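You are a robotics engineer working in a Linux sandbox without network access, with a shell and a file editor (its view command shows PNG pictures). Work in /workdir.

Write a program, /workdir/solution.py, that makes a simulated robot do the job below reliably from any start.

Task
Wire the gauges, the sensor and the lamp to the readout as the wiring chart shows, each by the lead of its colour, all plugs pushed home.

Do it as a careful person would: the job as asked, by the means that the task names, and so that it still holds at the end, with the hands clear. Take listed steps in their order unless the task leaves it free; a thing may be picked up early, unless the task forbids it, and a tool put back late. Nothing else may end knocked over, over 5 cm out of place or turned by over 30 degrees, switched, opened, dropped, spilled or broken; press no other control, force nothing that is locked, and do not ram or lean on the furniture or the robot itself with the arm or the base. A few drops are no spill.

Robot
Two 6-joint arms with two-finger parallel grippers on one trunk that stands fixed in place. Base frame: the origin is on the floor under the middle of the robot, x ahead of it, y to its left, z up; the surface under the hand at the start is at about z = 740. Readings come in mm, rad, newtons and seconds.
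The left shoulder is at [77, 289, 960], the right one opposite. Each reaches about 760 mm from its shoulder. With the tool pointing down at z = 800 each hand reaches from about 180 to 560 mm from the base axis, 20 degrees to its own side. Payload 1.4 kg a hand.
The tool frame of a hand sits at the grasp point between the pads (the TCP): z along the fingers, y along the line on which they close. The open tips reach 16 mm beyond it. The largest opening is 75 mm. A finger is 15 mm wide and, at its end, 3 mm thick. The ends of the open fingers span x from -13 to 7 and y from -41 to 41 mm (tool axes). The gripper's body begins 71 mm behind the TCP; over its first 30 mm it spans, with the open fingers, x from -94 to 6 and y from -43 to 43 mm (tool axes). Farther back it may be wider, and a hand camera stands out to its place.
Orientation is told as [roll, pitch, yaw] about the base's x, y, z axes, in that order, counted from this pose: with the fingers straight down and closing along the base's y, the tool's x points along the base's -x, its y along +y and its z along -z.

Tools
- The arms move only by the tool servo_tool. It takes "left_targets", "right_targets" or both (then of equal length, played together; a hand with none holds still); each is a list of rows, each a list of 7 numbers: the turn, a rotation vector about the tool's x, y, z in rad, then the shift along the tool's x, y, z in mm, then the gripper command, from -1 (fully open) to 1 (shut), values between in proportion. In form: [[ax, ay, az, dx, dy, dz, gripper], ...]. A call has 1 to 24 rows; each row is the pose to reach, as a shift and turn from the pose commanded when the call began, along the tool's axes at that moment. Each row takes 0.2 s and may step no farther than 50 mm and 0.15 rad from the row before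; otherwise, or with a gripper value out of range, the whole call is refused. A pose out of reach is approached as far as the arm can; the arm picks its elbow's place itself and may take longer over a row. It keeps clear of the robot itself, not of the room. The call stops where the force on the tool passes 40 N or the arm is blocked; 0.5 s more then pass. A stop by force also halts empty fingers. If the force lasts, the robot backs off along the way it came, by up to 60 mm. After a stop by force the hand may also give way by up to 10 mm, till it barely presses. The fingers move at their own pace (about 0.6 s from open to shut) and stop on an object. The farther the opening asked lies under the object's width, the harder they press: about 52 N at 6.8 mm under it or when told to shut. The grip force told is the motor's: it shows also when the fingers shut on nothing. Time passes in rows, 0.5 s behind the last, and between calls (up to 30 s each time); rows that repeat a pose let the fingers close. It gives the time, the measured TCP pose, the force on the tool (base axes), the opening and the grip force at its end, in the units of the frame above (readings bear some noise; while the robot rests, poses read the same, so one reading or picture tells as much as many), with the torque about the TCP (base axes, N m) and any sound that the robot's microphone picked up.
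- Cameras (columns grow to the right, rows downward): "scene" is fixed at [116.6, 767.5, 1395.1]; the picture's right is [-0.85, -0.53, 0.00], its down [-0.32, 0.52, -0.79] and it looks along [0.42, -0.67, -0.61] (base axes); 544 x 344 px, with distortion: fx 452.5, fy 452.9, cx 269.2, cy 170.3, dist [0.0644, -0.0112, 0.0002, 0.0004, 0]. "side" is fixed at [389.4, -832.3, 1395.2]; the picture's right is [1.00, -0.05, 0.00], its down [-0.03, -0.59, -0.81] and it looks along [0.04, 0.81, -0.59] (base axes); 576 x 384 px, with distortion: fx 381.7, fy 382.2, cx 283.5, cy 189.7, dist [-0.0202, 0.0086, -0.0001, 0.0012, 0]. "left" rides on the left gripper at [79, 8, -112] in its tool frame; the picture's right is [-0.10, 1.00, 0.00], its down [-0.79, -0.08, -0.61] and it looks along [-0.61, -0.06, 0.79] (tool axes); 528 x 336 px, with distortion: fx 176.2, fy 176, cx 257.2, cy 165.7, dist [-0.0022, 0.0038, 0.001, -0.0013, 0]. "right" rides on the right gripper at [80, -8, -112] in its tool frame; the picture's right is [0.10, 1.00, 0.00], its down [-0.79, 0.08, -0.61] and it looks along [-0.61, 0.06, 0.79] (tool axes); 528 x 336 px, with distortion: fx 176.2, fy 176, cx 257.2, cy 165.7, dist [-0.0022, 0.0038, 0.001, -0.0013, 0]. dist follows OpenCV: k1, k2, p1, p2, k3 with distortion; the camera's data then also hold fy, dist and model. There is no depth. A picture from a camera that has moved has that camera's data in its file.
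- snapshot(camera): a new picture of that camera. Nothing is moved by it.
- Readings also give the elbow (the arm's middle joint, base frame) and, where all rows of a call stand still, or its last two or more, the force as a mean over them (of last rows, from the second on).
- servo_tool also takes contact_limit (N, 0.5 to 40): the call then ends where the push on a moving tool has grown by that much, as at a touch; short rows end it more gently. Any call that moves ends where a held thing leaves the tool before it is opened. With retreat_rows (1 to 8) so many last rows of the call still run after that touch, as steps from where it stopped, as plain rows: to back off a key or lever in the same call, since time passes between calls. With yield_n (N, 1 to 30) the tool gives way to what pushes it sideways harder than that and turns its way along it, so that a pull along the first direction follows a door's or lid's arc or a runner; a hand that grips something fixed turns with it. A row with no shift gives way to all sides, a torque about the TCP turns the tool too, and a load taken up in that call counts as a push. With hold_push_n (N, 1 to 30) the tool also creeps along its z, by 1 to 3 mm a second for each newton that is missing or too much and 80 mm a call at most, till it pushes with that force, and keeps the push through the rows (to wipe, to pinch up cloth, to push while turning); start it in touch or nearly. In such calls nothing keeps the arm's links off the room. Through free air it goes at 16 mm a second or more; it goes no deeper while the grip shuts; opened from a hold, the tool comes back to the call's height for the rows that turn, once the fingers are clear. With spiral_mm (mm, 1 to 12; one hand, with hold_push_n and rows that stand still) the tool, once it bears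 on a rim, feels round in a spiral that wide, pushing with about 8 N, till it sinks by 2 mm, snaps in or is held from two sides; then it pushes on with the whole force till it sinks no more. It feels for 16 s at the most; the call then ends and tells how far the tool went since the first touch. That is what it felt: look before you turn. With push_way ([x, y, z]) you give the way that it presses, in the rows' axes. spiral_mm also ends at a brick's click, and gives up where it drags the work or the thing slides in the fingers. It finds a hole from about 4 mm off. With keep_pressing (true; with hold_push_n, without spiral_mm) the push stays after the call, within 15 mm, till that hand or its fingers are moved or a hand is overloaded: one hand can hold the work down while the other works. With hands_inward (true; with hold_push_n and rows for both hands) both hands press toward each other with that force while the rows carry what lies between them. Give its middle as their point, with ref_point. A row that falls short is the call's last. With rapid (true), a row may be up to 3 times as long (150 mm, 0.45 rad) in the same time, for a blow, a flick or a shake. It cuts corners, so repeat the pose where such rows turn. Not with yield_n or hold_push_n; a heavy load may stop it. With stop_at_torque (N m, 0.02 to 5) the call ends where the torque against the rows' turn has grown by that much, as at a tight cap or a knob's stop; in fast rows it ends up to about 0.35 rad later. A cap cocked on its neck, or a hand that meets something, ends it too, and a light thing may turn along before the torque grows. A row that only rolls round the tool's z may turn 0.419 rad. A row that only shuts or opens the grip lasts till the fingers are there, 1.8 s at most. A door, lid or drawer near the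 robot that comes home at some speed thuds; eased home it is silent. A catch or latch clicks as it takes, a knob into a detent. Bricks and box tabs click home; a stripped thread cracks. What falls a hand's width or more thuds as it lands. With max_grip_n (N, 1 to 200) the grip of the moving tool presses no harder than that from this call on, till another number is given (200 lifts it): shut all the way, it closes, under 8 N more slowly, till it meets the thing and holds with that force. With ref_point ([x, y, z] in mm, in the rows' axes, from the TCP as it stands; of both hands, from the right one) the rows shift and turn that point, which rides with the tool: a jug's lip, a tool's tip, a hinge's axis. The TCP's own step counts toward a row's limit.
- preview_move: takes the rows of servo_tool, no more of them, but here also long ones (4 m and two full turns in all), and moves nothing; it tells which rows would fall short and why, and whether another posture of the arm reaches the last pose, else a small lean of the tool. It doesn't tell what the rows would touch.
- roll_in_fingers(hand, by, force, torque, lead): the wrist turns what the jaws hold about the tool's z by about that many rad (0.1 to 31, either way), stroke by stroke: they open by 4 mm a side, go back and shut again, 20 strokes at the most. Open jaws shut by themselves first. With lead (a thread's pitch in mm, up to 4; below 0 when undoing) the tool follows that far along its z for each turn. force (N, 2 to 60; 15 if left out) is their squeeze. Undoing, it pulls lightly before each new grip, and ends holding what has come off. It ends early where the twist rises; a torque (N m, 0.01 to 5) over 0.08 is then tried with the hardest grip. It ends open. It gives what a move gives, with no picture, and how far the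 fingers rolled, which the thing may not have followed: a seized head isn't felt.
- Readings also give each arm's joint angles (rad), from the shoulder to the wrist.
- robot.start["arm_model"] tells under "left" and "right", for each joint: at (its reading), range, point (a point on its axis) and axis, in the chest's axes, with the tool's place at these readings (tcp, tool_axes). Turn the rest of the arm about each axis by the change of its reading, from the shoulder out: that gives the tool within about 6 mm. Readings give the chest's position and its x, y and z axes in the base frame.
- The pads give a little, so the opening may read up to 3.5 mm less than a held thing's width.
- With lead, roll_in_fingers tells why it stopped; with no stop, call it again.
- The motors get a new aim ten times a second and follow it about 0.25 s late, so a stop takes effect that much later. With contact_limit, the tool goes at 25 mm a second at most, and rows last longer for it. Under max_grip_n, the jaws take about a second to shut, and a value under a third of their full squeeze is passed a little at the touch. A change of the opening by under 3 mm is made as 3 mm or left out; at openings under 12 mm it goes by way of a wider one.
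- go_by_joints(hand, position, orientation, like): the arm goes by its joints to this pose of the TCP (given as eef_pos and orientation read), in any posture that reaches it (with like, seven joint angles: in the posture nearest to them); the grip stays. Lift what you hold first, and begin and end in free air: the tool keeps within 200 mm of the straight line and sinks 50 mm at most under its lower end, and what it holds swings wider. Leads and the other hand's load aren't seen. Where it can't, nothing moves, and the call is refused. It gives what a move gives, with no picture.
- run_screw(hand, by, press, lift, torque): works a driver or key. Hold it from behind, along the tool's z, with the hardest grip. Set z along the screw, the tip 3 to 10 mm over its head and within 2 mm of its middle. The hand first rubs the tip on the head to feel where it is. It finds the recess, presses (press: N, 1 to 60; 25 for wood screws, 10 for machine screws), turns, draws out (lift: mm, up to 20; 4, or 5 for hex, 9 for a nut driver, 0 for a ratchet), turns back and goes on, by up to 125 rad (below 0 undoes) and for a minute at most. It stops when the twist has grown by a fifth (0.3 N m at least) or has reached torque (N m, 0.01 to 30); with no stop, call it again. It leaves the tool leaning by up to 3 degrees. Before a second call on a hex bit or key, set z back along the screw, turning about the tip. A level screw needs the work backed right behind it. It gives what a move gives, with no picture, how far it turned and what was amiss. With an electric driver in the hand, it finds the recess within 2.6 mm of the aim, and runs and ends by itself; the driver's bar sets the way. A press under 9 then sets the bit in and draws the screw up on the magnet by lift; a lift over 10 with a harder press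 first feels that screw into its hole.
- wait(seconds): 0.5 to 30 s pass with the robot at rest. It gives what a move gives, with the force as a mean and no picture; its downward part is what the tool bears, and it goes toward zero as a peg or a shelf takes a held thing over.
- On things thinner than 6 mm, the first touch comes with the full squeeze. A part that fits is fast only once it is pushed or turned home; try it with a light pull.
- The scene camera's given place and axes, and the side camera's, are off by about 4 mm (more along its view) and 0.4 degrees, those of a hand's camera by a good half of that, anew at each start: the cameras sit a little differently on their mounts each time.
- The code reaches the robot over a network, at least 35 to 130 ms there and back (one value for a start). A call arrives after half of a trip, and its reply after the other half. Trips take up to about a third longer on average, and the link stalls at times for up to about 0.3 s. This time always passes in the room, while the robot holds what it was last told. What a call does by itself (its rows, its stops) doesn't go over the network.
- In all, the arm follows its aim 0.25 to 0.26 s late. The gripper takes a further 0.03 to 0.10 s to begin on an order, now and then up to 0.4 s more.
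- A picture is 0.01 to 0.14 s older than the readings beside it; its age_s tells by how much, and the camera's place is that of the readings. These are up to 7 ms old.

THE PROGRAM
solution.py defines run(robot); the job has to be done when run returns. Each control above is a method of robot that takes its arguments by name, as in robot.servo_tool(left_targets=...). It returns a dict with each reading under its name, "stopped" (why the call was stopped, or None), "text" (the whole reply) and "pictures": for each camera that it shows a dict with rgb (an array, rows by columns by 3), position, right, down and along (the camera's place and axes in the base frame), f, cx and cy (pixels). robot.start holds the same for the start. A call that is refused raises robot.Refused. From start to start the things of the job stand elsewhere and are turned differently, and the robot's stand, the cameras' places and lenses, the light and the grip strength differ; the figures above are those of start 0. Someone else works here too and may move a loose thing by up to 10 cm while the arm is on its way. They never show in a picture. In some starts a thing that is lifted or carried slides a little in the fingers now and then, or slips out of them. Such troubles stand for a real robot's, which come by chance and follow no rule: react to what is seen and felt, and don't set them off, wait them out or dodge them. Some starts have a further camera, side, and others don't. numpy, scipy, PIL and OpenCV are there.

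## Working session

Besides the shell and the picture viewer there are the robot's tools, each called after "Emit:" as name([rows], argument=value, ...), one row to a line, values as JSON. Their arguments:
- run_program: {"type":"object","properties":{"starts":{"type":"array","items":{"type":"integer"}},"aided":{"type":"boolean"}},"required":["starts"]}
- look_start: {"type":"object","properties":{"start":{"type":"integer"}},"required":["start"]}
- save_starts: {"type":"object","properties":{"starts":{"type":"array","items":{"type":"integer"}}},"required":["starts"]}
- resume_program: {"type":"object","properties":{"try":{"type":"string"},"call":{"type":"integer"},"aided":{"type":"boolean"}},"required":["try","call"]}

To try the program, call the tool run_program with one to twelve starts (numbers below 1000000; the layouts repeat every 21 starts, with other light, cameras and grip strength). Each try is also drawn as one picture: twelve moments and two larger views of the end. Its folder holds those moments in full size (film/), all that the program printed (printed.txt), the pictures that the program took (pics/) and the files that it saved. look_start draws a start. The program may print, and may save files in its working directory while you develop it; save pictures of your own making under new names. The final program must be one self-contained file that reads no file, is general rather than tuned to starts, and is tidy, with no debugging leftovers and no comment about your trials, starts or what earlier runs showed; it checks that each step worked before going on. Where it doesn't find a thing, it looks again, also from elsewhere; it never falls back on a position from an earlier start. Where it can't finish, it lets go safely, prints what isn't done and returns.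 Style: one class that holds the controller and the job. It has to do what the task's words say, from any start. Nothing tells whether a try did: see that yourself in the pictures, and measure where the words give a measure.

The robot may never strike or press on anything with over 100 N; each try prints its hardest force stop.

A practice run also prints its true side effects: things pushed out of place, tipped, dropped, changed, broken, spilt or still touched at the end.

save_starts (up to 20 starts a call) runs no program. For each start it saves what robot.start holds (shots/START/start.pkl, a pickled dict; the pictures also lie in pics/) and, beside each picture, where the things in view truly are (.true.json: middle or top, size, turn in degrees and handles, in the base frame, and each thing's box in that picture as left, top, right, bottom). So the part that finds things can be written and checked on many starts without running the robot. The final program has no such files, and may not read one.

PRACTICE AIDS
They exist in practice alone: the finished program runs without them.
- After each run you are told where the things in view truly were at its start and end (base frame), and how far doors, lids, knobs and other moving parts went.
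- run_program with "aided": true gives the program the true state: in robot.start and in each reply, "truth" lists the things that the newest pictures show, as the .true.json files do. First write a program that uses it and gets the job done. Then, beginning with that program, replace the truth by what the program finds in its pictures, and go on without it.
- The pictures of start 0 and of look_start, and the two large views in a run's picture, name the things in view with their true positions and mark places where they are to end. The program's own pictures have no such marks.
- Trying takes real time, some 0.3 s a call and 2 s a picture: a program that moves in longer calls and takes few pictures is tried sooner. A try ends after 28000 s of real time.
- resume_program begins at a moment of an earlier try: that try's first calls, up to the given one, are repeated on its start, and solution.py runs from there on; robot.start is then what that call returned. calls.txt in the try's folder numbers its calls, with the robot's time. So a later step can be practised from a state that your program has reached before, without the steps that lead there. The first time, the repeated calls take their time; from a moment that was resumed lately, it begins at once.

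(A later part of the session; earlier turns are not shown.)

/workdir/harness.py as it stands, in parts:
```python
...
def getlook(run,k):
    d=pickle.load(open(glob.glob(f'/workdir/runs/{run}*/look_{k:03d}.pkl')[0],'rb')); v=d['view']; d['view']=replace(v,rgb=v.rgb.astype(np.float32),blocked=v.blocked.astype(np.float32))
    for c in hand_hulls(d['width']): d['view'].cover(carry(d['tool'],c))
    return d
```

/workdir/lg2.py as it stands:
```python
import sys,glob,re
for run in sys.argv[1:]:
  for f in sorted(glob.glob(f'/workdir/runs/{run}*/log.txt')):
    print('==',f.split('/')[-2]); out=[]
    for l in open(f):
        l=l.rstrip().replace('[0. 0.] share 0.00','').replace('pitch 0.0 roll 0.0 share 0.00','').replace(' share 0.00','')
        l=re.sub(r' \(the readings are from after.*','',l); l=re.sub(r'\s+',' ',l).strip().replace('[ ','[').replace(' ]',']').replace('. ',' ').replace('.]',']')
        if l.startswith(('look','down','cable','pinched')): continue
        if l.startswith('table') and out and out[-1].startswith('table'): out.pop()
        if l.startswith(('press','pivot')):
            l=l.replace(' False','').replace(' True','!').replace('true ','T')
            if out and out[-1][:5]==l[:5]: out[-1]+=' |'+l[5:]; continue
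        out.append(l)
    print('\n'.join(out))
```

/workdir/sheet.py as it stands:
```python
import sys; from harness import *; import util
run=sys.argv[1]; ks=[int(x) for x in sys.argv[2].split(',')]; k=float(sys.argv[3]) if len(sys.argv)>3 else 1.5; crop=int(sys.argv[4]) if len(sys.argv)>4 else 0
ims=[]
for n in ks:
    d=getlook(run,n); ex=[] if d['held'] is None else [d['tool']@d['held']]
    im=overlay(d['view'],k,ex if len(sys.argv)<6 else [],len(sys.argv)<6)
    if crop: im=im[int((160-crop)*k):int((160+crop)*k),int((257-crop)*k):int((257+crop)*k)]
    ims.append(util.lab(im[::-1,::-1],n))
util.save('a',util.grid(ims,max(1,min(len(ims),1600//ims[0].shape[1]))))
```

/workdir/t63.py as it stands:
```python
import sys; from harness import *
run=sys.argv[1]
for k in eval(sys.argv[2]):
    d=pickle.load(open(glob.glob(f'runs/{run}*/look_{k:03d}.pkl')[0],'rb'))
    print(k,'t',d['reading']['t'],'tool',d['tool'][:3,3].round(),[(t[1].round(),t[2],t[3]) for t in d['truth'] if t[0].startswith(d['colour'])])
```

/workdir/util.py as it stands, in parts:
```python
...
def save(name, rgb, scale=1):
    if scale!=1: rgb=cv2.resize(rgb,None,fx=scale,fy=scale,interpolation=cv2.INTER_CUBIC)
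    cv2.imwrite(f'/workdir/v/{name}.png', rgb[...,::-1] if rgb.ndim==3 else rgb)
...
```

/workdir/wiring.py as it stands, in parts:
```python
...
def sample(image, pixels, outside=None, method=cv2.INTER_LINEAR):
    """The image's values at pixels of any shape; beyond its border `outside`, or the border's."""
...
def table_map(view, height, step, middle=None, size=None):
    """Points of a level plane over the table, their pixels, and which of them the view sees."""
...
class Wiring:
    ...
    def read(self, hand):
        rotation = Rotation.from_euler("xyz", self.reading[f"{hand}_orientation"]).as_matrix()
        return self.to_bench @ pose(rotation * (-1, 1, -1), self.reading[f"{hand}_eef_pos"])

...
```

```bash
cd /workdir; cat src/20_plugs.py
```

```text
def on_table(points, margin):
    x0, x1, y0, y1 = TABLE
    x, y = points[..., 0], points[..., 1]
    return (x > x0 + margin) & (x < x1 - margin) & (y > y0 + margin) & (y < y1 - margin)


def off_housings(points):
    return box_distance(points, *box_limits(HOUSINGS.values()))


def on_plane(view, pixels, height):
    rays = view.rays(pixels)
    return view.eye + rays * (height - view.eye[2]) / np.minimum(rays[:, 2:], -1e-3)


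def table_map(view, height, step, middle=None, size=None):
    """Points of a level plane over the table, their pixels, and which of them the view sees."""
    if middle is None:
        bounds = np.reshape(TABLE, (2, 2))
        middle, size = bounds.mean(1), np.ptp(bounds, axis=1) / 2
    xs, ys = (np.arange(-s, s + 0.01, step) + m for s, m in zip(size * np.ones(2), middle))
    grid = np.stack(np.meshgrid(xs, ys, [height]), -1)[:, :, 0]
    pixels = view.project(grid)
    seen = view.sees(pixels) & on_table(grid, 2) & ((grid - view.eye) @ view.frame[:3, 2] > 20)
    low, high = box_limits([*HOUSINGS.values(), *FITTINGS, CHART_ROOM])
    seen[seen] = ~hidden(grid[seen], view.eye, low - 1, high + 1)
    return grid, pixels, seen


def map_places(points):
    """Where these points are in a map of the whole table."""
    return (points[..., :2] - (TABLE[0], TABLE[2])) / MAP_STEP


def at_places(chart, points):
    return sample(chart, map_places(points), outside=0.0)


def long_marks(marks, length):
    """Where the marks join up to at least this length, as a cable does and a plug's sleeve does not."""
    _, labels, boxes, _ = cv2.connectedComponentsWithStats(cv2.dilate(np.uint8(marks), np.ones((3, 3))))
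    return (np.hypot(boxes[:, 2], boxes[:, 3]) > length)[labels] & (labels > 0)


def plug_outline(view, plug):
    """The silhouette of a plug's body: points and ways in its frame, pixels, outward normals."""
    points, ways, outer = box_outline(np.zeros(3), PLUG_HALF, PLUG_ROUNDING,
                                      carry(inverse(plug), view.eye), 3)
    points, ways = points[outer], ways[outer]
    pixels, _, normals = image_normals(view, carry(plug, points), ways @ plug[:3, :3].T)
    normals *= np.sign(((pixels - view.project(plug[:3, 3])) * normals).sum(1))[:, None]
    return points, ways, pixels, normals


def match_plug(view, tint, plugs, reach, step):
    """Which of these plug poses, shifted in the picture, fits best: score, pose and pixel."""
    steps = np.arange(-reach, reach + 0.01, step)
    moves = np.stack(np.meshgrid(steps, steps), -1).reshape(-1, 1, 2)
    best = (-1, None, None)
    for plug in plugs:
        _, _, rim, normals = plug_outline(view, plug)
        middle = view.project(plug[:3, 3])
        inside, outside = (sample(tint, rim + k * normals + moves) for k in (-1.5, 1.5))
        shape = (np.clip(1.6 * (inside - outside), -0.5, 1) * view.sees(rim + moves)).mean(1)
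        score = shape * sample(tint, (rim + middle) / 2 + moves).mean(1)
        if score.max() > best[0]:
            best = (score.max(), plug, middle + moves[score.argmax(), 0])
    return best


def tail_evidence(view, tint, dark, plug):
    """How plainly a dark sleeve and a cable leave the rear of this plug, from 0 to 1."""
    _, _, rim, normals = plug_outline(view, plug)
    hull = cv2.convexHull((rim + 1.5 * normals).astype(np.float32))

    def shown(image, points):
        pixels = view.project(carry(plug, points))
        free = view.sees(pixels) & [cv2.pointPolygonTest(hull, tuple(map(float, p)), False) < 0
                                    for p in pixels]
        return (sample(image, pixels) @ free + 0.3) / (free.sum() + 1)

    sleeve = shown(dark, [(0, y, z) for y in (-2, 0, 2) for z in (-19, -21.5, -24)])
    steps = np.arange(3, 34, 3.0)
    cable = max(shown(tint, np.c_[droop * steps, (slant + bend * steps) * steps, -28 - steps])
                for droop, slant, bend in product((0, 0.15), np.linspace(-0.4, 0.4, 9), (-0.012, 0, 0.012)))
    return 0.4 * sleeve + 0.6 * cable


def find_plugs(view, colour, middle=None, size=None):
    """The plugs of a colour that lie on the table, as (score, pose), the surest first."""
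    tint, dark = (likeness(view.rgb, c).astype(np.float32) for c in (colour, "black"))
    grid, pixels, seen = table_map(view, PLUG_HALF[0], 2.0, middle, size)
    bulk = cv2.blur(sample(tint, pixels) * seen, (7, 7))
    peaks = np.argwhere((bulk > 0.55) & (bulk == cv2.dilate(bulk, np.ones((9, 9)))))
    plugs, tried = [], []
    for row, column in sorted(peaks, key=lambda peak: -bulk[tuple(peak)]):
        place = grid[row, column]
        if len(tried) > 40 or any(np.linalg.norm(place - other) < 12 for other in tried):
            continue
        tried.append(place)
        scale = view.focal[0] / ((place - view.eye) @ view.frame[:3, 2])
        heading = 0
        for turns, reach, step in ((range(0, 180, 15), 14, 2), (range(-9, 10, 3), 3, 0.75)):
            guesses = [lying_plug(*place[:2], heading + angle) for angle in turns]
            score, plug, pixel = match_plug(view, tint, guesses, reach * scale, step * scale)
            place, heading = on_plane(view, pixel, PLUG_HALF[0])[0], heading_of(plug)
            if score < 0.3:
                break
        if score > 0.4 and off_housings(place) > 5 and on_table(place, 4):
            ends = [lying_plug(*place[:2], heading + angle) for angle in (0, 180)]
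            tails = [tail_evidence(view, tint, dark, plug) for plug in ends]
            plugs.append((0.6 * score + 0.4 * max(tails), ends[np.argmax(tails)]))
    plugs.sort(key=lambda found: -found[0])
    return [(score, plug) for k, (score, plug) in enumerate(plugs) if score > 0.5
            and all(apart(plug, other) > 17 for _, other in plugs[:k])]


def fit_plug(view, colour, plug, doubt, reach=3):
    """Refine a plug's pose, of covariance `doubt`, on the edges of its body.

    Gives the pose, its covariance and the share of its outline that the picture backs.
    """
    prior = (plug, np.linalg.inv(doubt))
    tint = likeness(view.rgb, colour).astype(np.float32)
    for reach in (reach, reach, 2, 2, 1.5, 1.5):
        points, ways, pixels, outward = plug_outline(view, plug)
        found, normals, strength = find_edges(view, carry(plug, points), ways @ plug[:3, :3].T,
                                              reach)
        drop = sample(tint, found - 2 * outward) - sample(tint, found + 2.5 * outward)
        weights = 3 * ramp(strength, 8, 30) * ramp(drop, 0.1, 0.5)
        plug, error, total = fit_step(view, plug, points, found + 0.2 * outward, normals,
                                      weights, reach / 2, prior)
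    return plug, np.linalg.inv(total), np.mean((np.abs(error) < 0.7) & (weights > 0.5))


def plug_guesses(view, plug, unsure):
    """How a plug that was found on the table may lie, as (pose, covariance, score).

    It lies flat, or its stiff cable holds it up, on its nose or rolled to any angle.  The table's
    height is known with the variance `unsure`.
    """
    guesses = [(plug, spread((np.sqrt(0.5 + unsure), 3, 3), (5, 2, 2)), 0.25)]
    for pitch, roll in ((0, -22), (0, 0), (0, 22), (0, 45), (22, 0)):
        turned = plug @ turn([0, np.radians(pitch), 0]) @ turn([0, 0, np.radians(roll)])
        sight = np.r_[unit(carry(inverse(turned), view.eye)), 0, 0, 0]
        guesses.append((turned @ shift((3 + pitch / 6) * sight[:3]),
                        spread(2.5, (8, 8, 12)) + 36 * np.outer(sight, sight), 0))
    return guesses


def richness(rgb, colour):
    """How much of this colour each pixel holds; a white gloss does not change it."""
    if colour == "black":
        return -rgb.mean(-1) / 2
    pure = cv2.cvtColor(np.float32([[[HUES[colour], 1, 1]]]), cv2.COLOR_HSV2RGB).ravel()
    return rgb @ unit(pure - pure.mean())


def seated_share(view, name, colour):
    """How much of a plug the view shows in a socket, from 0 to 1, or None if that place is hidden."""
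    points = carry(socket_frame(name), list(product((-4, 0, 4), (-4, 0, 4), (-8, -14, -20))))
    pixels = view.project(points)
    neighbours = [(x - 12, x + 12, y - 12, y + 12, z + 90)
                  for other, (x, y, z) in READOUT_SOCKETS.items() if other != name]
    boxes = box_limits([*HOUSINGS.values(), *neighbours])
    if not view.sees(pixels).all() or hidden(points, view.eye, *boxes).any():
        return None
    return sample(likeness(view.rgb, colour).astype(np.float32), pixels).mean()


def held_edges(plug, up):
    """The edges of a held plug that run from finger to finger, as its camera sees them from behind.

    Gives points, with the ways that lead off the rear face, for the front of the upper side, the
    rear face's upper edge, its lower edge beside the sleeve, and the sleeve's foot.
    """
    steps = np.linspace(-1, 1, 21)
    square = np.array([(a, b, 0) for a in steps for b in steps if max(abs(a), abs(b)) == 1])
    core = square * (PLUG_HALF - PLUG_ROUNDING) @ plug[:3, :3].T
    middle, beside = np.linspace(-5, 5, 9), np.array([-6, -5.3, -4.6, 4.6, 5.3, 6])
    edges = []
    for end, out, columns in ((1, up, middle), (-1, up, middle), (-1, -up, beside)):
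        aside = columns[:, None] - core[:, 1]
        bulge = np.sqrt(np.maximum(PLUG_ROUNDING ** 2 - aside ** 2, 0))
        last = np.argmax(core @ out + np.where(bulge > 0, bulge, -99), 1)
        points = core[last] + np.outer(bulge[np.arange(len(last)), last], out)
        points[:, 1] = columns
        edges.append((points + carry(plug, (0, 0, end * (PLUG_HALF[2] - PLUG_ROUNDING))), out))
    around = np.linspace(-1, 1, 7)[:, None]
    ring = np.cos(around) * unit(up - plug[:3, 2] * (plug[:3, 2] @ up)) + np.sin(around) * (0, 1, 0)
    return edges + [(carry(plug, (0, 0, -PLUG_HALF[2])) + SLEEVE_RADIUS * ring, -ring)]


def find_held(view, colour, held):
    """A held plug's pose, from a view in the tool frame, and how clearly the plug shows.

    The view tells the plug's angle and its place across the line of sight; poses close to `held`
    are favoured.  The upper side, seen at a slant, is glossy and may have lost its colour.
    """
    up = np.cross(unit((held[:3, 3] - view.eye) * (1, 0, 1)), (0, 1, 0))
    steps = np.linspace(-2.5, 2.5, 61)
    moves = np.outer(2.5 * steps, up)[:, None]

    def contrast(points, ways, plain=0.0):
        inside, outside = (sample(view.rgb, view.project(points + k * ways + moves),
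                                  method=cv2.INTER_CUBIC) for k in (-0.8, 0.8))
        return np.sqrt(np.maximum(richness(inside - outside, colour),
                                  plain * np.linalg.norm(inside - outside, axis=-1))).mean(1)

    best = (-np.inf, held, 0)
    for step in steps:
        plug = held @ turn([0, np.radians(8 * step), 0])
        if plug[:3, 2] @ up < 0:
            continue
        (front, _), (crease, _), rear, foot = held_edges(plug, up)
        clear = contrast(*rear) + (contrast(*foot) if colour != "black" else 0)
        side_shows = ramp(view.project(front[4])[1] - view.project(crease[4])[1], 1, 2.5)
        runs_on = contrast(front[[2, 6]] + [(0, -8, 0), (0, 8, 0)], up, 0.6)      # as a cable would
        change = steps ** 2 + step ** 2
        scores = (clear + 0.7 * contrast(crease - 0.6 * up, up, 0.6)
                  + side_shows * (contrast(front, up, 0.6) - 0.3 * runs_on - 1.5)
                  - 0.15 * change + 1.2 * np.exp(-change / 0.4))
        k = scores.argmax()
        if scores[k] > best[0]:
            best = (scores[k], shift(moves[k, 0]) @ plug, clear[k])
    return best[1:]


def find_cable(view, colour, spot):
    """The stretch of cable nearest to a spot, and how well it shows; both given like lying plugs."""
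    tint = likeness(view.rgb, colour).astype(np.float32)
    line = np.array([(PLUG_HALF[0] - LEAD_RADIUS, 0, z) for z in range(-10, 11, 2)])
    moves = list(product(range(-20, 21), range(-30, 31, 10)))
    spots = [lying_plug(*carry(spot, (0, y, 0))[:2], heading_of(spot) + angle) for y, angle in moves]
    scores = sample(tint, view.project([carry(other, line) for other in spots])).mean(1)
    best = np.argmax(scores - 0.1 * np.square(np.divide(moves, (20, 30))).sum(1))
    return scores[best], spots[best]


def marked_places(marks):
    return np.argwhere(marks > 0.3)[:, ::-1] * MAP_STEP + (TABLE[0], TABLE[2])


def bend_of(plug, marks):
    """How far to a plug's left its lead lies on average, from a map of their colour."""
    offsets = marked_places(marks) - plug[:2, 3]
    offsets = offsets[np.linalg.norm(offsets, axis=1) < 0.8 * LEAD_SPAN]
    return (offsets @ plug[:2, 1]).sum() / max(len(offsets), 1)


def cable_spots(marks):
    """Spots along the cables in a map of one colour, given like lying plugs."""
    places, headings = marked_places(marks), np.arange(0, 180, 10)
    lines = np.array([carry(lying_plug(0, 0, heading), np.outer(range(-18, 19, 3), (0, 0, 1)))[:, :2]
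                      for heading in headings])
    scores = np.minimum(at_places(marks, places[:, None, None] + lines), 0.7).mean(2)
    scores -= scores.min(1, keepdims=True)
    spots = []
    for k in np.argsort(-scores.max(1)):
        if scores[k].max() > 0.2 and all(np.linalg.norm(places[k] - spot[:2, 3]) > 15 for spot in spots):
            spots.append(lying_plug(*places[k], headings[scores[k].argmax()]))
    return spots


def find_mounting(views):
    """How far a hand's camera sits from where it is said to, from views in the tool frame.

    The open fingers are matched as dark wedges before a lighter ground.
    """
    edges = np.vstack([FINGER_EDGES, FINGER_EDGES * (1, -1, 1)])
    points = np.linspace(edges[:, 0], edges[:, 1], 9, axis=1)
    _, _, outward = image_normals(views[0], points, unit(edges[:, 1:] - edges[:, :1]))
    middles = views[0].project(np.repeat([(-2, 39, 5), (-2, -39, 5)], 3, 0))[:, None]
    outward *= np.sign(((views[0].project(points) - middles) * outward).sum(-1, keepdims=True))
    greys = [np.log(view.rgb.mean(2) + 10) for view in views]
    best = np.zeros(3)
    for reach, step in ((11, 1), (1.5, 0.2)):
        steps = np.arange(-reach, reach + 0.01, step)
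        moves = best + np.stack(np.meshgrid(steps, steps, steps), -1).reshape(-1, 3)
        pixels = views[0].project(points.reshape(-1, 3) - moves[:, None])
        across = 0.8 * outward.reshape(-1, 2)
        rise = np.array([sample(grey, pixels + across) - sample(grey, pixels - across)
                         for grey in greys])
        best = moves[np.minimum(rise, 0.4 + 0.3 * rise).mean((0, 2)).argmax()]
    return best
```

```bash
cd /workdir; python t63.py 037_start24 "[48,49,50,51,56,57,58,59,60,78,79,80,81,83]" | cut -c1-200; python sheet.py 037_start24 48,49,57,58,78,79 1.0 0 x
```

```text
48 t 403.4 tool [  47. -291.  162.] [(array([ 145., -150.,   34.]), 4.0, 89), (array([  24., -187.,   15.]), -141.0, 71)]
49 t 412.0 tool [  33. -197.   82.] [(array([ 145., -150.,   34.]), 4.0, 89), (array([  24., -187.,   15.]), -141.0, 71)]
50 t 419.4 tool [  51. -290.  162.] [(array([ 145., -150.,   34.]), 4.0, 89), (array([  24., -187.,   15.]), -141.0, 71)]
51 t 427.6 tool [  31. -196.   80.] [(array([ 145., -150.,   34.]), 4.0, 89), (array([  24., -187.,   15.]), -141.0, 71)]
56 t 454.3 tool [  42. -355.   84.] [(array([ 145., -150.,   34.]), 8.0, 89), (array([  41., -319.,   14.]), 144.0, 68)]
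57 t 459.2 tool [  51. -290.  159.] [(array([ 145., -150.,   34.]), 8.0, 89), (array([  41., -319.,   14.]), 144.0, 68)]
58 t 466.4 tool [  32. -309.   85.] [(array([ 145., -150.,   34.]), 8.0, 89), (array([  41., -319.,   14.]), 144.0, 68)]
59 t 472.6 tool [  90. -292.  159.] [(array([ 145., -150.,   34.]), 8.0, 89), (array([  41., -319.,   14.]), 144.0, 68)]
60 t 478.9 tool [  36. -307.   88.] [(array([ 145., -150.,   34.]), 8.0, 89), (array([  41., -319.,   14.]), 144.0, 68)]
78 t 608.1 tool [  50. -290.  162.] [(array([ 144., -150.,   34.]), 98.0, 90), (array([  87., -205.,   15.]), -118.0, 64)]
79 t 615.5 tool [  85. -213.   82.] [(array([ 144., -150.,   34.]), 98.0, 90), (array([  87., -205.,   15.]), -118.0, 64)]
80 t 622.1 tool [  50. -290.  160.] [(array([ 144., -150.,   34.]), 98.0, 90), (array([  87., -205.,   15.]), -118.0, 64)]
81 t 629.4 tool [  86. -215.   84.] [(array([ 144., -150.,   34.]), 98.0, 90), (array([  87., -205.,   15.]), -118.0, 64)]
83 t 639.5 tool [  86. -212.   86.] [(array([ 144., -150.,   34.]), 98.0, 90), (array([  87., -205.,   15.]), -118.0, 64)]
```

View /workdir/v/a.png

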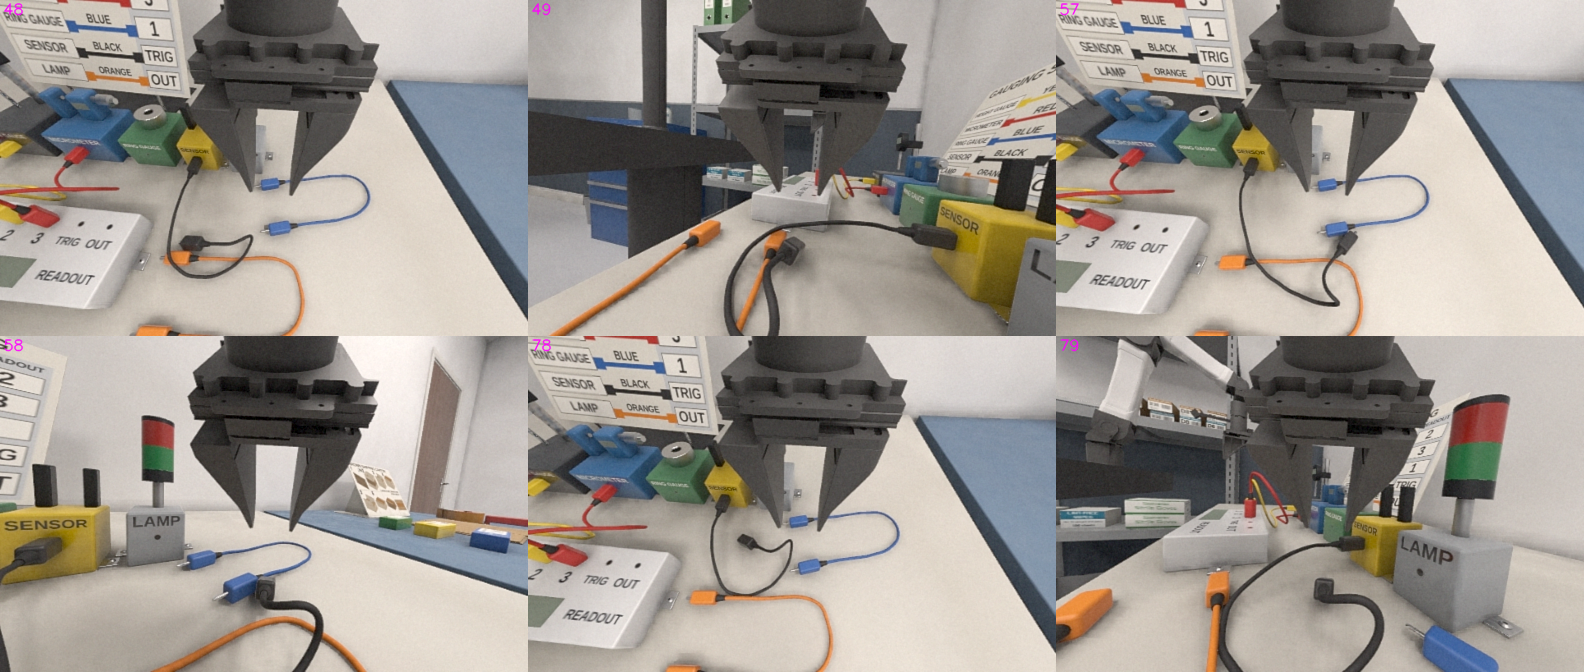

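```bash
cd /workdir; python lg2.py 037_start28 | grep -vE "^(check|grip|MARK|WATCH|press|SOUND.*snap|landing)" | cut -c1-110 | awk '/DONE TRIG/{f=1} f' | head -64; echo; python lg2.py 037_start36 | grep -vE "^(check|grip|MARK|WATCH|press|SOUND.*snap|landing)" | cut -c1-110 | awk '/DONE heig/{f=1} f' | head -110
```

```text
DONE TRIG t 547.0
survey 64 0.96 [56 -380] h105; 0.89 [156 -359] h96;
PICK [156 -359] h96 (15, 0) t 552.5
closed roll 0 pitch -1 bend 42
held 68 True w 14.8 [-8.8 16.8] a-76 T-e [-0.5 -2.3 4.5] tilt 90/89
REST [120 -295] h-31
PICK [120 -295] h-31 (40, 0) t 589.8
closed roll 1 pitch 1 bend 0
held 73 True w 15.2 [-3.6 16.1] a-50 T-e [0.7 4 -2.4] tilt 90/89
socket ring gauge heading -0 lean 0
lined True [-1.7 16.2] a-43 T-e [-0.5 3.9 2.8] tilt 97/90
STOP 504 stopped in row 2 (right hand): the force on the tool passed its limit at 40 N
DONE ring gauge t 657.5
survey 76 0.94 [99 -180] h-54;
PICK [99 -180] h-54 (15, 180) t 661.9
Trying again: there is no room round the blue plug.
PICK [96 -178] h-47 (25, 0) t 670.5
closed roll -1 pitch 1 bend 57
held 81 True w 15.2 [-4.4 17.4] a-65 T-e [-2.5 4 -2.3] tilt 76/89
REST [95 -270] h-42
PICK [95 -270] h-42 (47, 0) t 703.6
Trying again: there is no room round the blue plug.
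PICK [85 -241] h-68 (25, 0) t 707.0
closed roll 1 pitch -0 bend 0
held 87 True w 14.8 [-5.5 17] a-65 T-e [0.2 1.7 -6.1] tilt 90/90
REST [95 -320] h-65
PICK [95 -320] h-65 (47, 0) t 731.4
Trying again: the blue plug is not where it was.
survey 90 0.93 [99 -227] h-66;
PICK [99 -227] h-66 (25, 0) t 739.8
closed roll 0 pitch -1 bend 22
held 94 True w 15.2 [-7.3 16.2] a-66 T-e [-0.6 2.9 -6.5] tilt 90/89
REST [70 -220] h-19
PICK [70 -220] h-19 (47, 0) t 768.6
Trying again: the blue plug is not where it was.
PICK [74 -223] h-57 (25, 0) t 772.2
closed roll 0 pitch -1 bend 0
held 100 True w 15.2 [-6.6 17.6] a-66 T-e [-0.7 3.4 -6.9] tilt 90/90
REST [70 -170] h-12
PICK [70 -170] h-12 (47, 0) t 798.8
Trying again: there is no room round the blue plug.
PICK [90 -173] h-32 (25, 0) t 802.4
closed roll -1 pitch 5 bend 0
held 106 True w 15.2 [-6.2 16] a-64 T-e [-1.2 5.7 -5.4] tilt 82/85
REST [120 -320] h-50
PICK [120 -320] h-50 (47, 0) t 830.3
Trying again: the blue plug is not where it was.
survey 109 0.92 [98 -231] h-63;
PICK [98 -231] h-63 (25, 0) t 838.7
closed roll 1 pitch -0 bend 26
held 113 True w 14.8 [-5 17] a-65 T-e [-0.7 3.3 -5.5] tilt 90/90
REST [120 -270] h-43
PICK [120 -270] h-43 (47, 0) t 866.3
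Trying again: there is no room round the blue plug.
PICK [107 -231] h-54 (25, 0) t 869.7
closed roll 0 pitch -0 bend 0
held 119 True w 14.8 [-6.9 17.1] a-65 T-e [-1.1 3.2 -3.8] tilt 90/90
REST [70 -270] h-42
PICK [70 -270] h-42 (47, 0) t 894.6
Trying again: there is no room round the blue plug.
PICK [65 -252] h-76 (25, 0) t 898.0
closed roll 0 pitch -1 bend 0
held 125 True w 14.8 [-6.7 18.4] a-66 T-e [0 2 -5.9] tilt 90/89
REST [70 -220] h-19

DONE height gauge t 233.1
survey 30 0.81 [127 199] h45;
PICK [127 199] h45 (20, -45) t 237.2
closed roll 0 pitch -1 bend 34
held 34 True w 15.7 [-5.1 15.9] a-72 T-e [5 5.6 8.6] tilt 85/89
REST [70 395] h41
SOUND 198 heard: pop
STOP 198 stopped in row 2 (left hand): the held thing left the tool; the commanded pose is now the measured on
inspect 36 {'micr': 1.0, '3': 1.0, 'heig': 0.0}
inspect 37 {'micr': 1.0}
inspect 38 {'micr': 1.0, '3': 1.0, 'heig': 0.0}
inspect 39 {'micr': 1.0}
The yellow plug has come out at height gauge.
survey 40 0.96 [51 257] h-87; 0.71 [115 395] h42;
PICK [51 257] h-87 (40, 0) t 298.6
closed roll -2 pitch -1 bend 28
held 44 True w 15.1 [-6.5 13.6] a-52 T-e [0.8 2.4 -7.3] tilt 100/89
socket height gauge heading -0 lean 0
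lined True [-2.7 12.8] a-62 T-e [0.1 3.9 1.9] tilt 87/89
DONE height gauge t 362.9
survey 47 0.80 [64 269] h66;
PICK [64 269] h66 (25, 0) t 366.3
closed roll 1 pitch 0 bend -1
held 51 True w 15.1 [-5.9 16.9] a-65 T-e [0.2 -2.1 3.8] tilt 90/90
REST [70 395] h41
PICK [70 395] h41 (47, 0) t 393.1
Trying again: the yellow plug is not where it was.
survey 54 0.88 [45 246] h84;
PICK [45 246] h84 (25, 0) t 402.0
closed roll -26 pitch 6 bend -1
held 58 True w 15.3 [-2.3 26.5] a-65 T-e [-3.2 -2.7 -0.2] tilt 89/83
REST [70 445] h62
STOP 306 stopped in row 12 (left hand): the force on the tool passed its limit at 45 N
Trying again: the left hand was stopped on its way.
REST [120 395] h25
SOUND 307 heard: pop
inspect 59 {'micr': 1.0, '3': 1.0, 'heig': 0.0}
inspect 60 {'micr': 1.0}
inspect 61 {'micr': 1.0, '3': 1.0, 'heig': 0.0}
inspect 62 {'micr': 1.0}
The yellow plug has come out at height gauge.
survey 63 0.95 [93 329] h-84; 0.91 [100 405] h-36;
PICK [93 329] h-84 (40, 0) t 464.1
closed roll -1 pitch -1 bend 6
held 67 True w 15.1 [-3.8 18.4] a-50 T-e [-1.2 3.8 -3.5] tilt 90/90
socket height gauge heading -0 lean 0
lined True [-5.2 17.8] a-50 T-e [0.9 4.5 3] tilt 90/89
DONE height gauge t 529.8
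survey 70 0.97 [4 253] h-84;
PICK [4 253] h-84 (47, 0) t 534.1
closed roll -8 pitch -1 bend 52
held 74 True w 15.3 [-4.6 17.6] a-44 T-e [1.5 4.3 -4.2] tilt 90/89
REST [70 395] h41
PICK [70 395] h41 (47, 0) t 566.0
Trying again: the yellow plug is not where it was.
survey 77 0.86 [34 325] h69;
PICK [34 325] h69 (47, 0) t 574.1
closed roll -17 pitch 0 bend -26
held 81 True w 14.9 [3.6 16.3] a-40 T-e [2 -2.7 4] tilt 88/88
socket 2 heading 80 lean 0
Trying again: the yellow plug sits badly in the fingers.
REST [70 445] h47
PICK [70 445] h47 (47, 0) t 621.8
closed roll -0 pitch 0 bend 0
held 88 True w 15.3 [-3.6 16.7] a-44 T-e [1.5 -2.3 6.7] tilt 89/90
socket 2 heading 80 lean 0
lined True [-4.8 17.9] a-43 T-e [-3 -1.1 2.1] tilt 1/0
DONE 2 t 671.9
survey 91 0.77 [319 -280] h120;
survey 92 0.91 [249 -316] h123; 0.85 [320 -277] h129;
PINCH len 61 at [280 -368] h110 (44, -135)
held 94 w 2.2
REST [95 -270] h92
survey 96 0.82 [99 -401] h-114; 0.79 [124 -274] h-21;
PICK [124 -274] h-21 (40, 0) t 731.7
closed roll 2 pitch -1 bend -42
held 100 True w 15.1 [-4 16.3] a-50 T-e [0.9 4 -0] tilt 90/90
socket sensor heading -0 lean 0
lined True [-3.3 14.5] a-51 T-e [1.7 1.8 3.1] tilt 89/90
DONE sensor t 789.8
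survey 103 0.88 [96 -259] h-114;
PICK [96 -259] h-114 (5, 0) t 794.4
closed roll 1 pitch -1 bend -25
held 107 True w 15.1 [-8.6 14.2] a-86 T-e [0 3 -5.6] tilt 90/89
REST [95 -320] h-50
PICK [95 -320] h-50 (47, 0) t 825.1
Trying again: the black plug is not where it was.
PICK [75 -298] h-111 (15, 0) t 829.2
closed roll 1 pitch -1 bend 0
held 113 True w 15.1 [-6.2 14.3] a-76 T-e [-0.2 4 -5.9] tilt 90/89
REST [20 -345] h-69
PICK [20 -345] h-69 (47, 0) t 854.0
Trying again: the black plug is not where it was.
PICK [41 -287] h-129 (15, 180) t 857.5
closed roll 0 pitch 1 bend 0
held 119 True w 15.1 [2.4 13.7] a104 T-e [0.9 0.3 -1.7] tilt 91/90
REST [20 -395] h88
PICK [20 -395] h-92 (47, 0) t 884.5
Trying again: the black plug is not where it was.
survey 122 0.90 [35 -302] h-129;
PICK [35 -302] h-129 (15, 180) t 899.9
closed roll 0 pitch 0 bend -20
held 126 True w 14.9 [5 12.1] a105 T-e [-0.2 1.2 -3.7] tilt 90/90
REST [45 -295] h104
PICK [45 -295] h-76 (47, 0) t 925.5
Trying again: the black plug is not where it was.
PICK [35 -299] h-129 (15, 180) t 935.5
closed roll -0 pitch -0 bend 0
held 132 True w 15.1 [4.5 12] a105 T-e [0.5 0.3 -2.3] tilt 90/89
REST [95 -295] h104
```

```bash
cd /workdir; python sheet.py 037_start28 76,82,83,90,109,89 1.0 0 x; cp v/a.png v/b.png; python sheet.py 037_start36 30,35,47,54,103,122 1.0 0 x; python t63.py 037_start28 "range(76,92)" | cut -c1-170
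```

```text
76 t 661.9 tool [  50. -288.  162.] [(array([151., -49.,  34.]), -26.0, 91), (array([ 100., -176.,   10.]), -136.0, 80)]
77 t 670.5 tool [ 102. -180.   86.] [(array([151., -49.,  34.]), -26.0, 91), (array([ 100., -176.,   10.]), -136.0, 80)]
78 t 681.3 tool [  82. -171.   86.] [(array([151., -49.,  34.]), -26.0, 91), (array([ 100., -176.,   10.]), -136.0, 80)]
79 t 684.9 tool [  92. -173.   50.] [(array([151., -49.,  34.]), -26.0, 91), (array([ 100., -176.,   10.]), -136.0, 80)]
80 t 688.0 tool [  92. -173.   39.] [(array([151., -49.,  34.]), -28.0, 91), (array([ 101., -177.,   11.]), -135.0, 76)]
81 t 690.9 tool [  92. -175.   23.] [(array([151., -49.,  34.]), -29.0, 91), (array([ 101., -178.,   11.]), -132.0, 76)]
82 t 698.4 tool [  88. -263.   57.] [(array([151., -49.,  34.]), -60.0, 90), (array([  99., -266.,   46.]), -132.0, 77)]
83 t 707.0 tool [  85. -259.   83.] [(array([151., -49.,  34.]), -61.0, 90), (array([  86., -235.,    8.]), -158.0, 90)]
84 t 711.7 tool [  79. -229.   88.] [(array([151., -49.,  34.]), -61.0, 90), (array([  86., -235.,    8.]), -158.0, 90)]
85 t 715.1 tool [  80. -229.   50.] [(array([151., -49.,  34.]), -61.0, 90), (array([  86., -235.,    8.]), -158.0, 90)]
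86 t 718.1 tool [  80. -230.   37.] [(array([151., -49.,  34.]), -61.0, 90), (array([  86., -235.,    8.]), -158.0, 90)]
87 t 721.0 tool [  80. -231.   21.] [(array([151., -49.,  34.]), -61.0, 90), (array([  86., -235.,    8.]), -158.0, 90)]
88 t 727.5 tool [  90. -309.   52.] [(array([151., -49.,  34.]), -63.0, 90), (array([  96., -314.,   39.]), -155.0, 90)]
89 t 734.6 tool [  90. -307.   86.] [(array([151., -49.,  34.]), -63.0, 90), (array([ 101., -222.,    8.]), -151.0, 90)]
90 t 739.8 tool [  51. -289.  160.] [(array([151., -49.,  34.]), -63.0, 90), (array([ 101., -222.,    8.]), -151.0, 90)]
91 t 747.4 tool [  94. -217.   88.] [(array([151., -49.,  34.]), -63.0, 90), (array([ 101., -222.,    8.]), -151.0, 90)]
```

View /workdir/v/b.png

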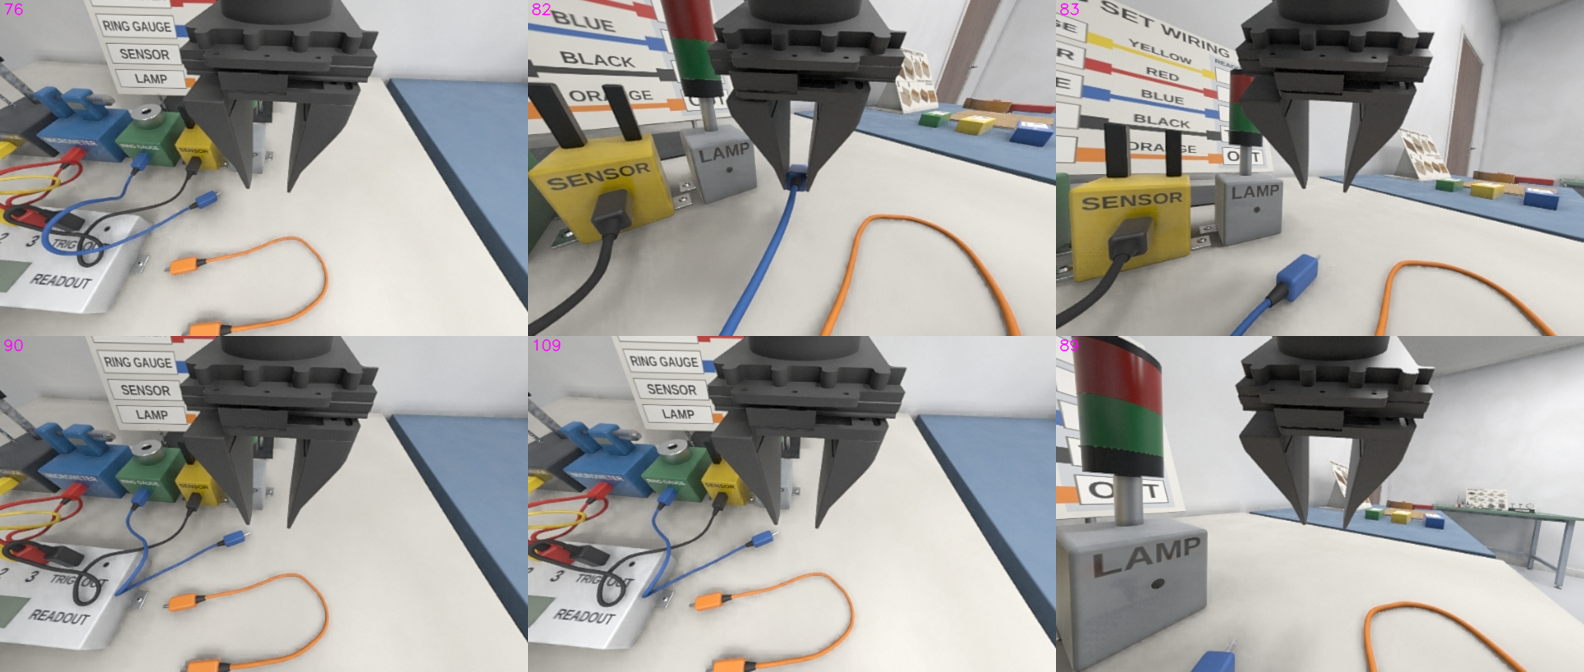

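View /workdir/v/a.png

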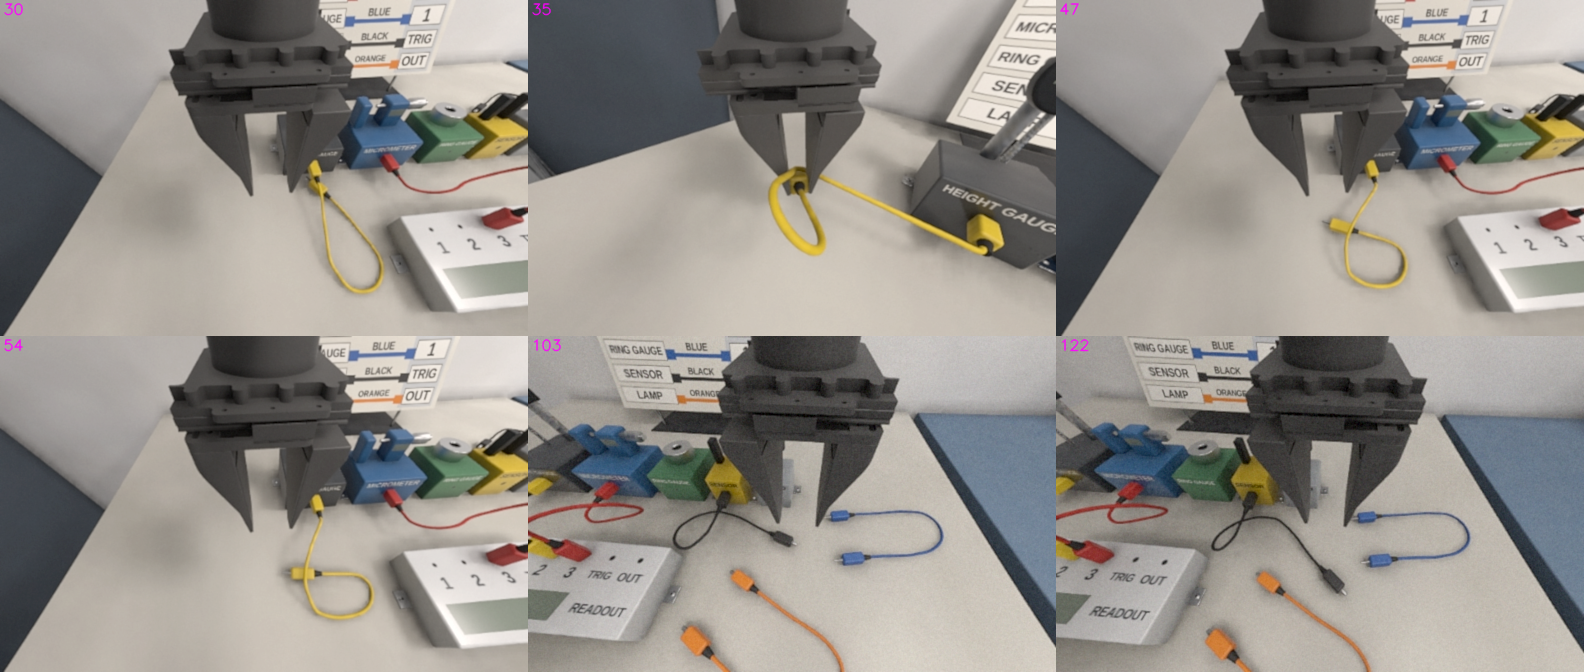

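```bash
cd /workdir; cat > t68.py <<'E'
import sys; from harness import *; import util
ims=[]
for d in sorted(glob.glob(f'runs/{sys.argv[1]}*')):
    run=d.split('/')[-1]; L=open(d+'/log.txt').read().splitlines(); seen=set(); bend=None; first=None; row=[]
    for i,l in enumerate(L):
        l=l.strip()
        if l.startswith('closed') and first is None: first=l.split()[-1]
        if l.startswith('PINCH'): first=None
        if l.startswith('DONE'):
            n=l[5:9]
            if n in('micr','heig','sens','ring','lamp') and n not in seen:
                seen.add(n)
                k=next((int(m.split()[1]) for m in L[i:] if m.strip().startswith('survey')),None)
                if k is None: continue
                D=getlook(run,k); v=D['view']; side=SIDE[D['hand']]
                grid,pix,sn=table_map(v,10,1.5,np.array([45,side*210.]),np.array([150,210.]))
                im=sample(v.rgb,pix)*sn[...,None]
                im=(255*(im/255)**.7).astype(np.uint8).transpose(1,0,2)[::-1,::-side]
                row.append(util.lab(np.ascontiguousarray(im),f'{run[-2:]} {n} {k} b{int(first)*side if first else None}'))
            first=None
    ims+=row+[np.zeros_like(row[0])]*(5-len(row))
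n=int(sys.argv[2]); util.save('a',util.grid(ims[:n*5],5)); 
if len(ims)>n*5: util.save('b',util.grid(ims[n*5:],5))
E
python t68.py 037 6
```

```text
(no output)
```

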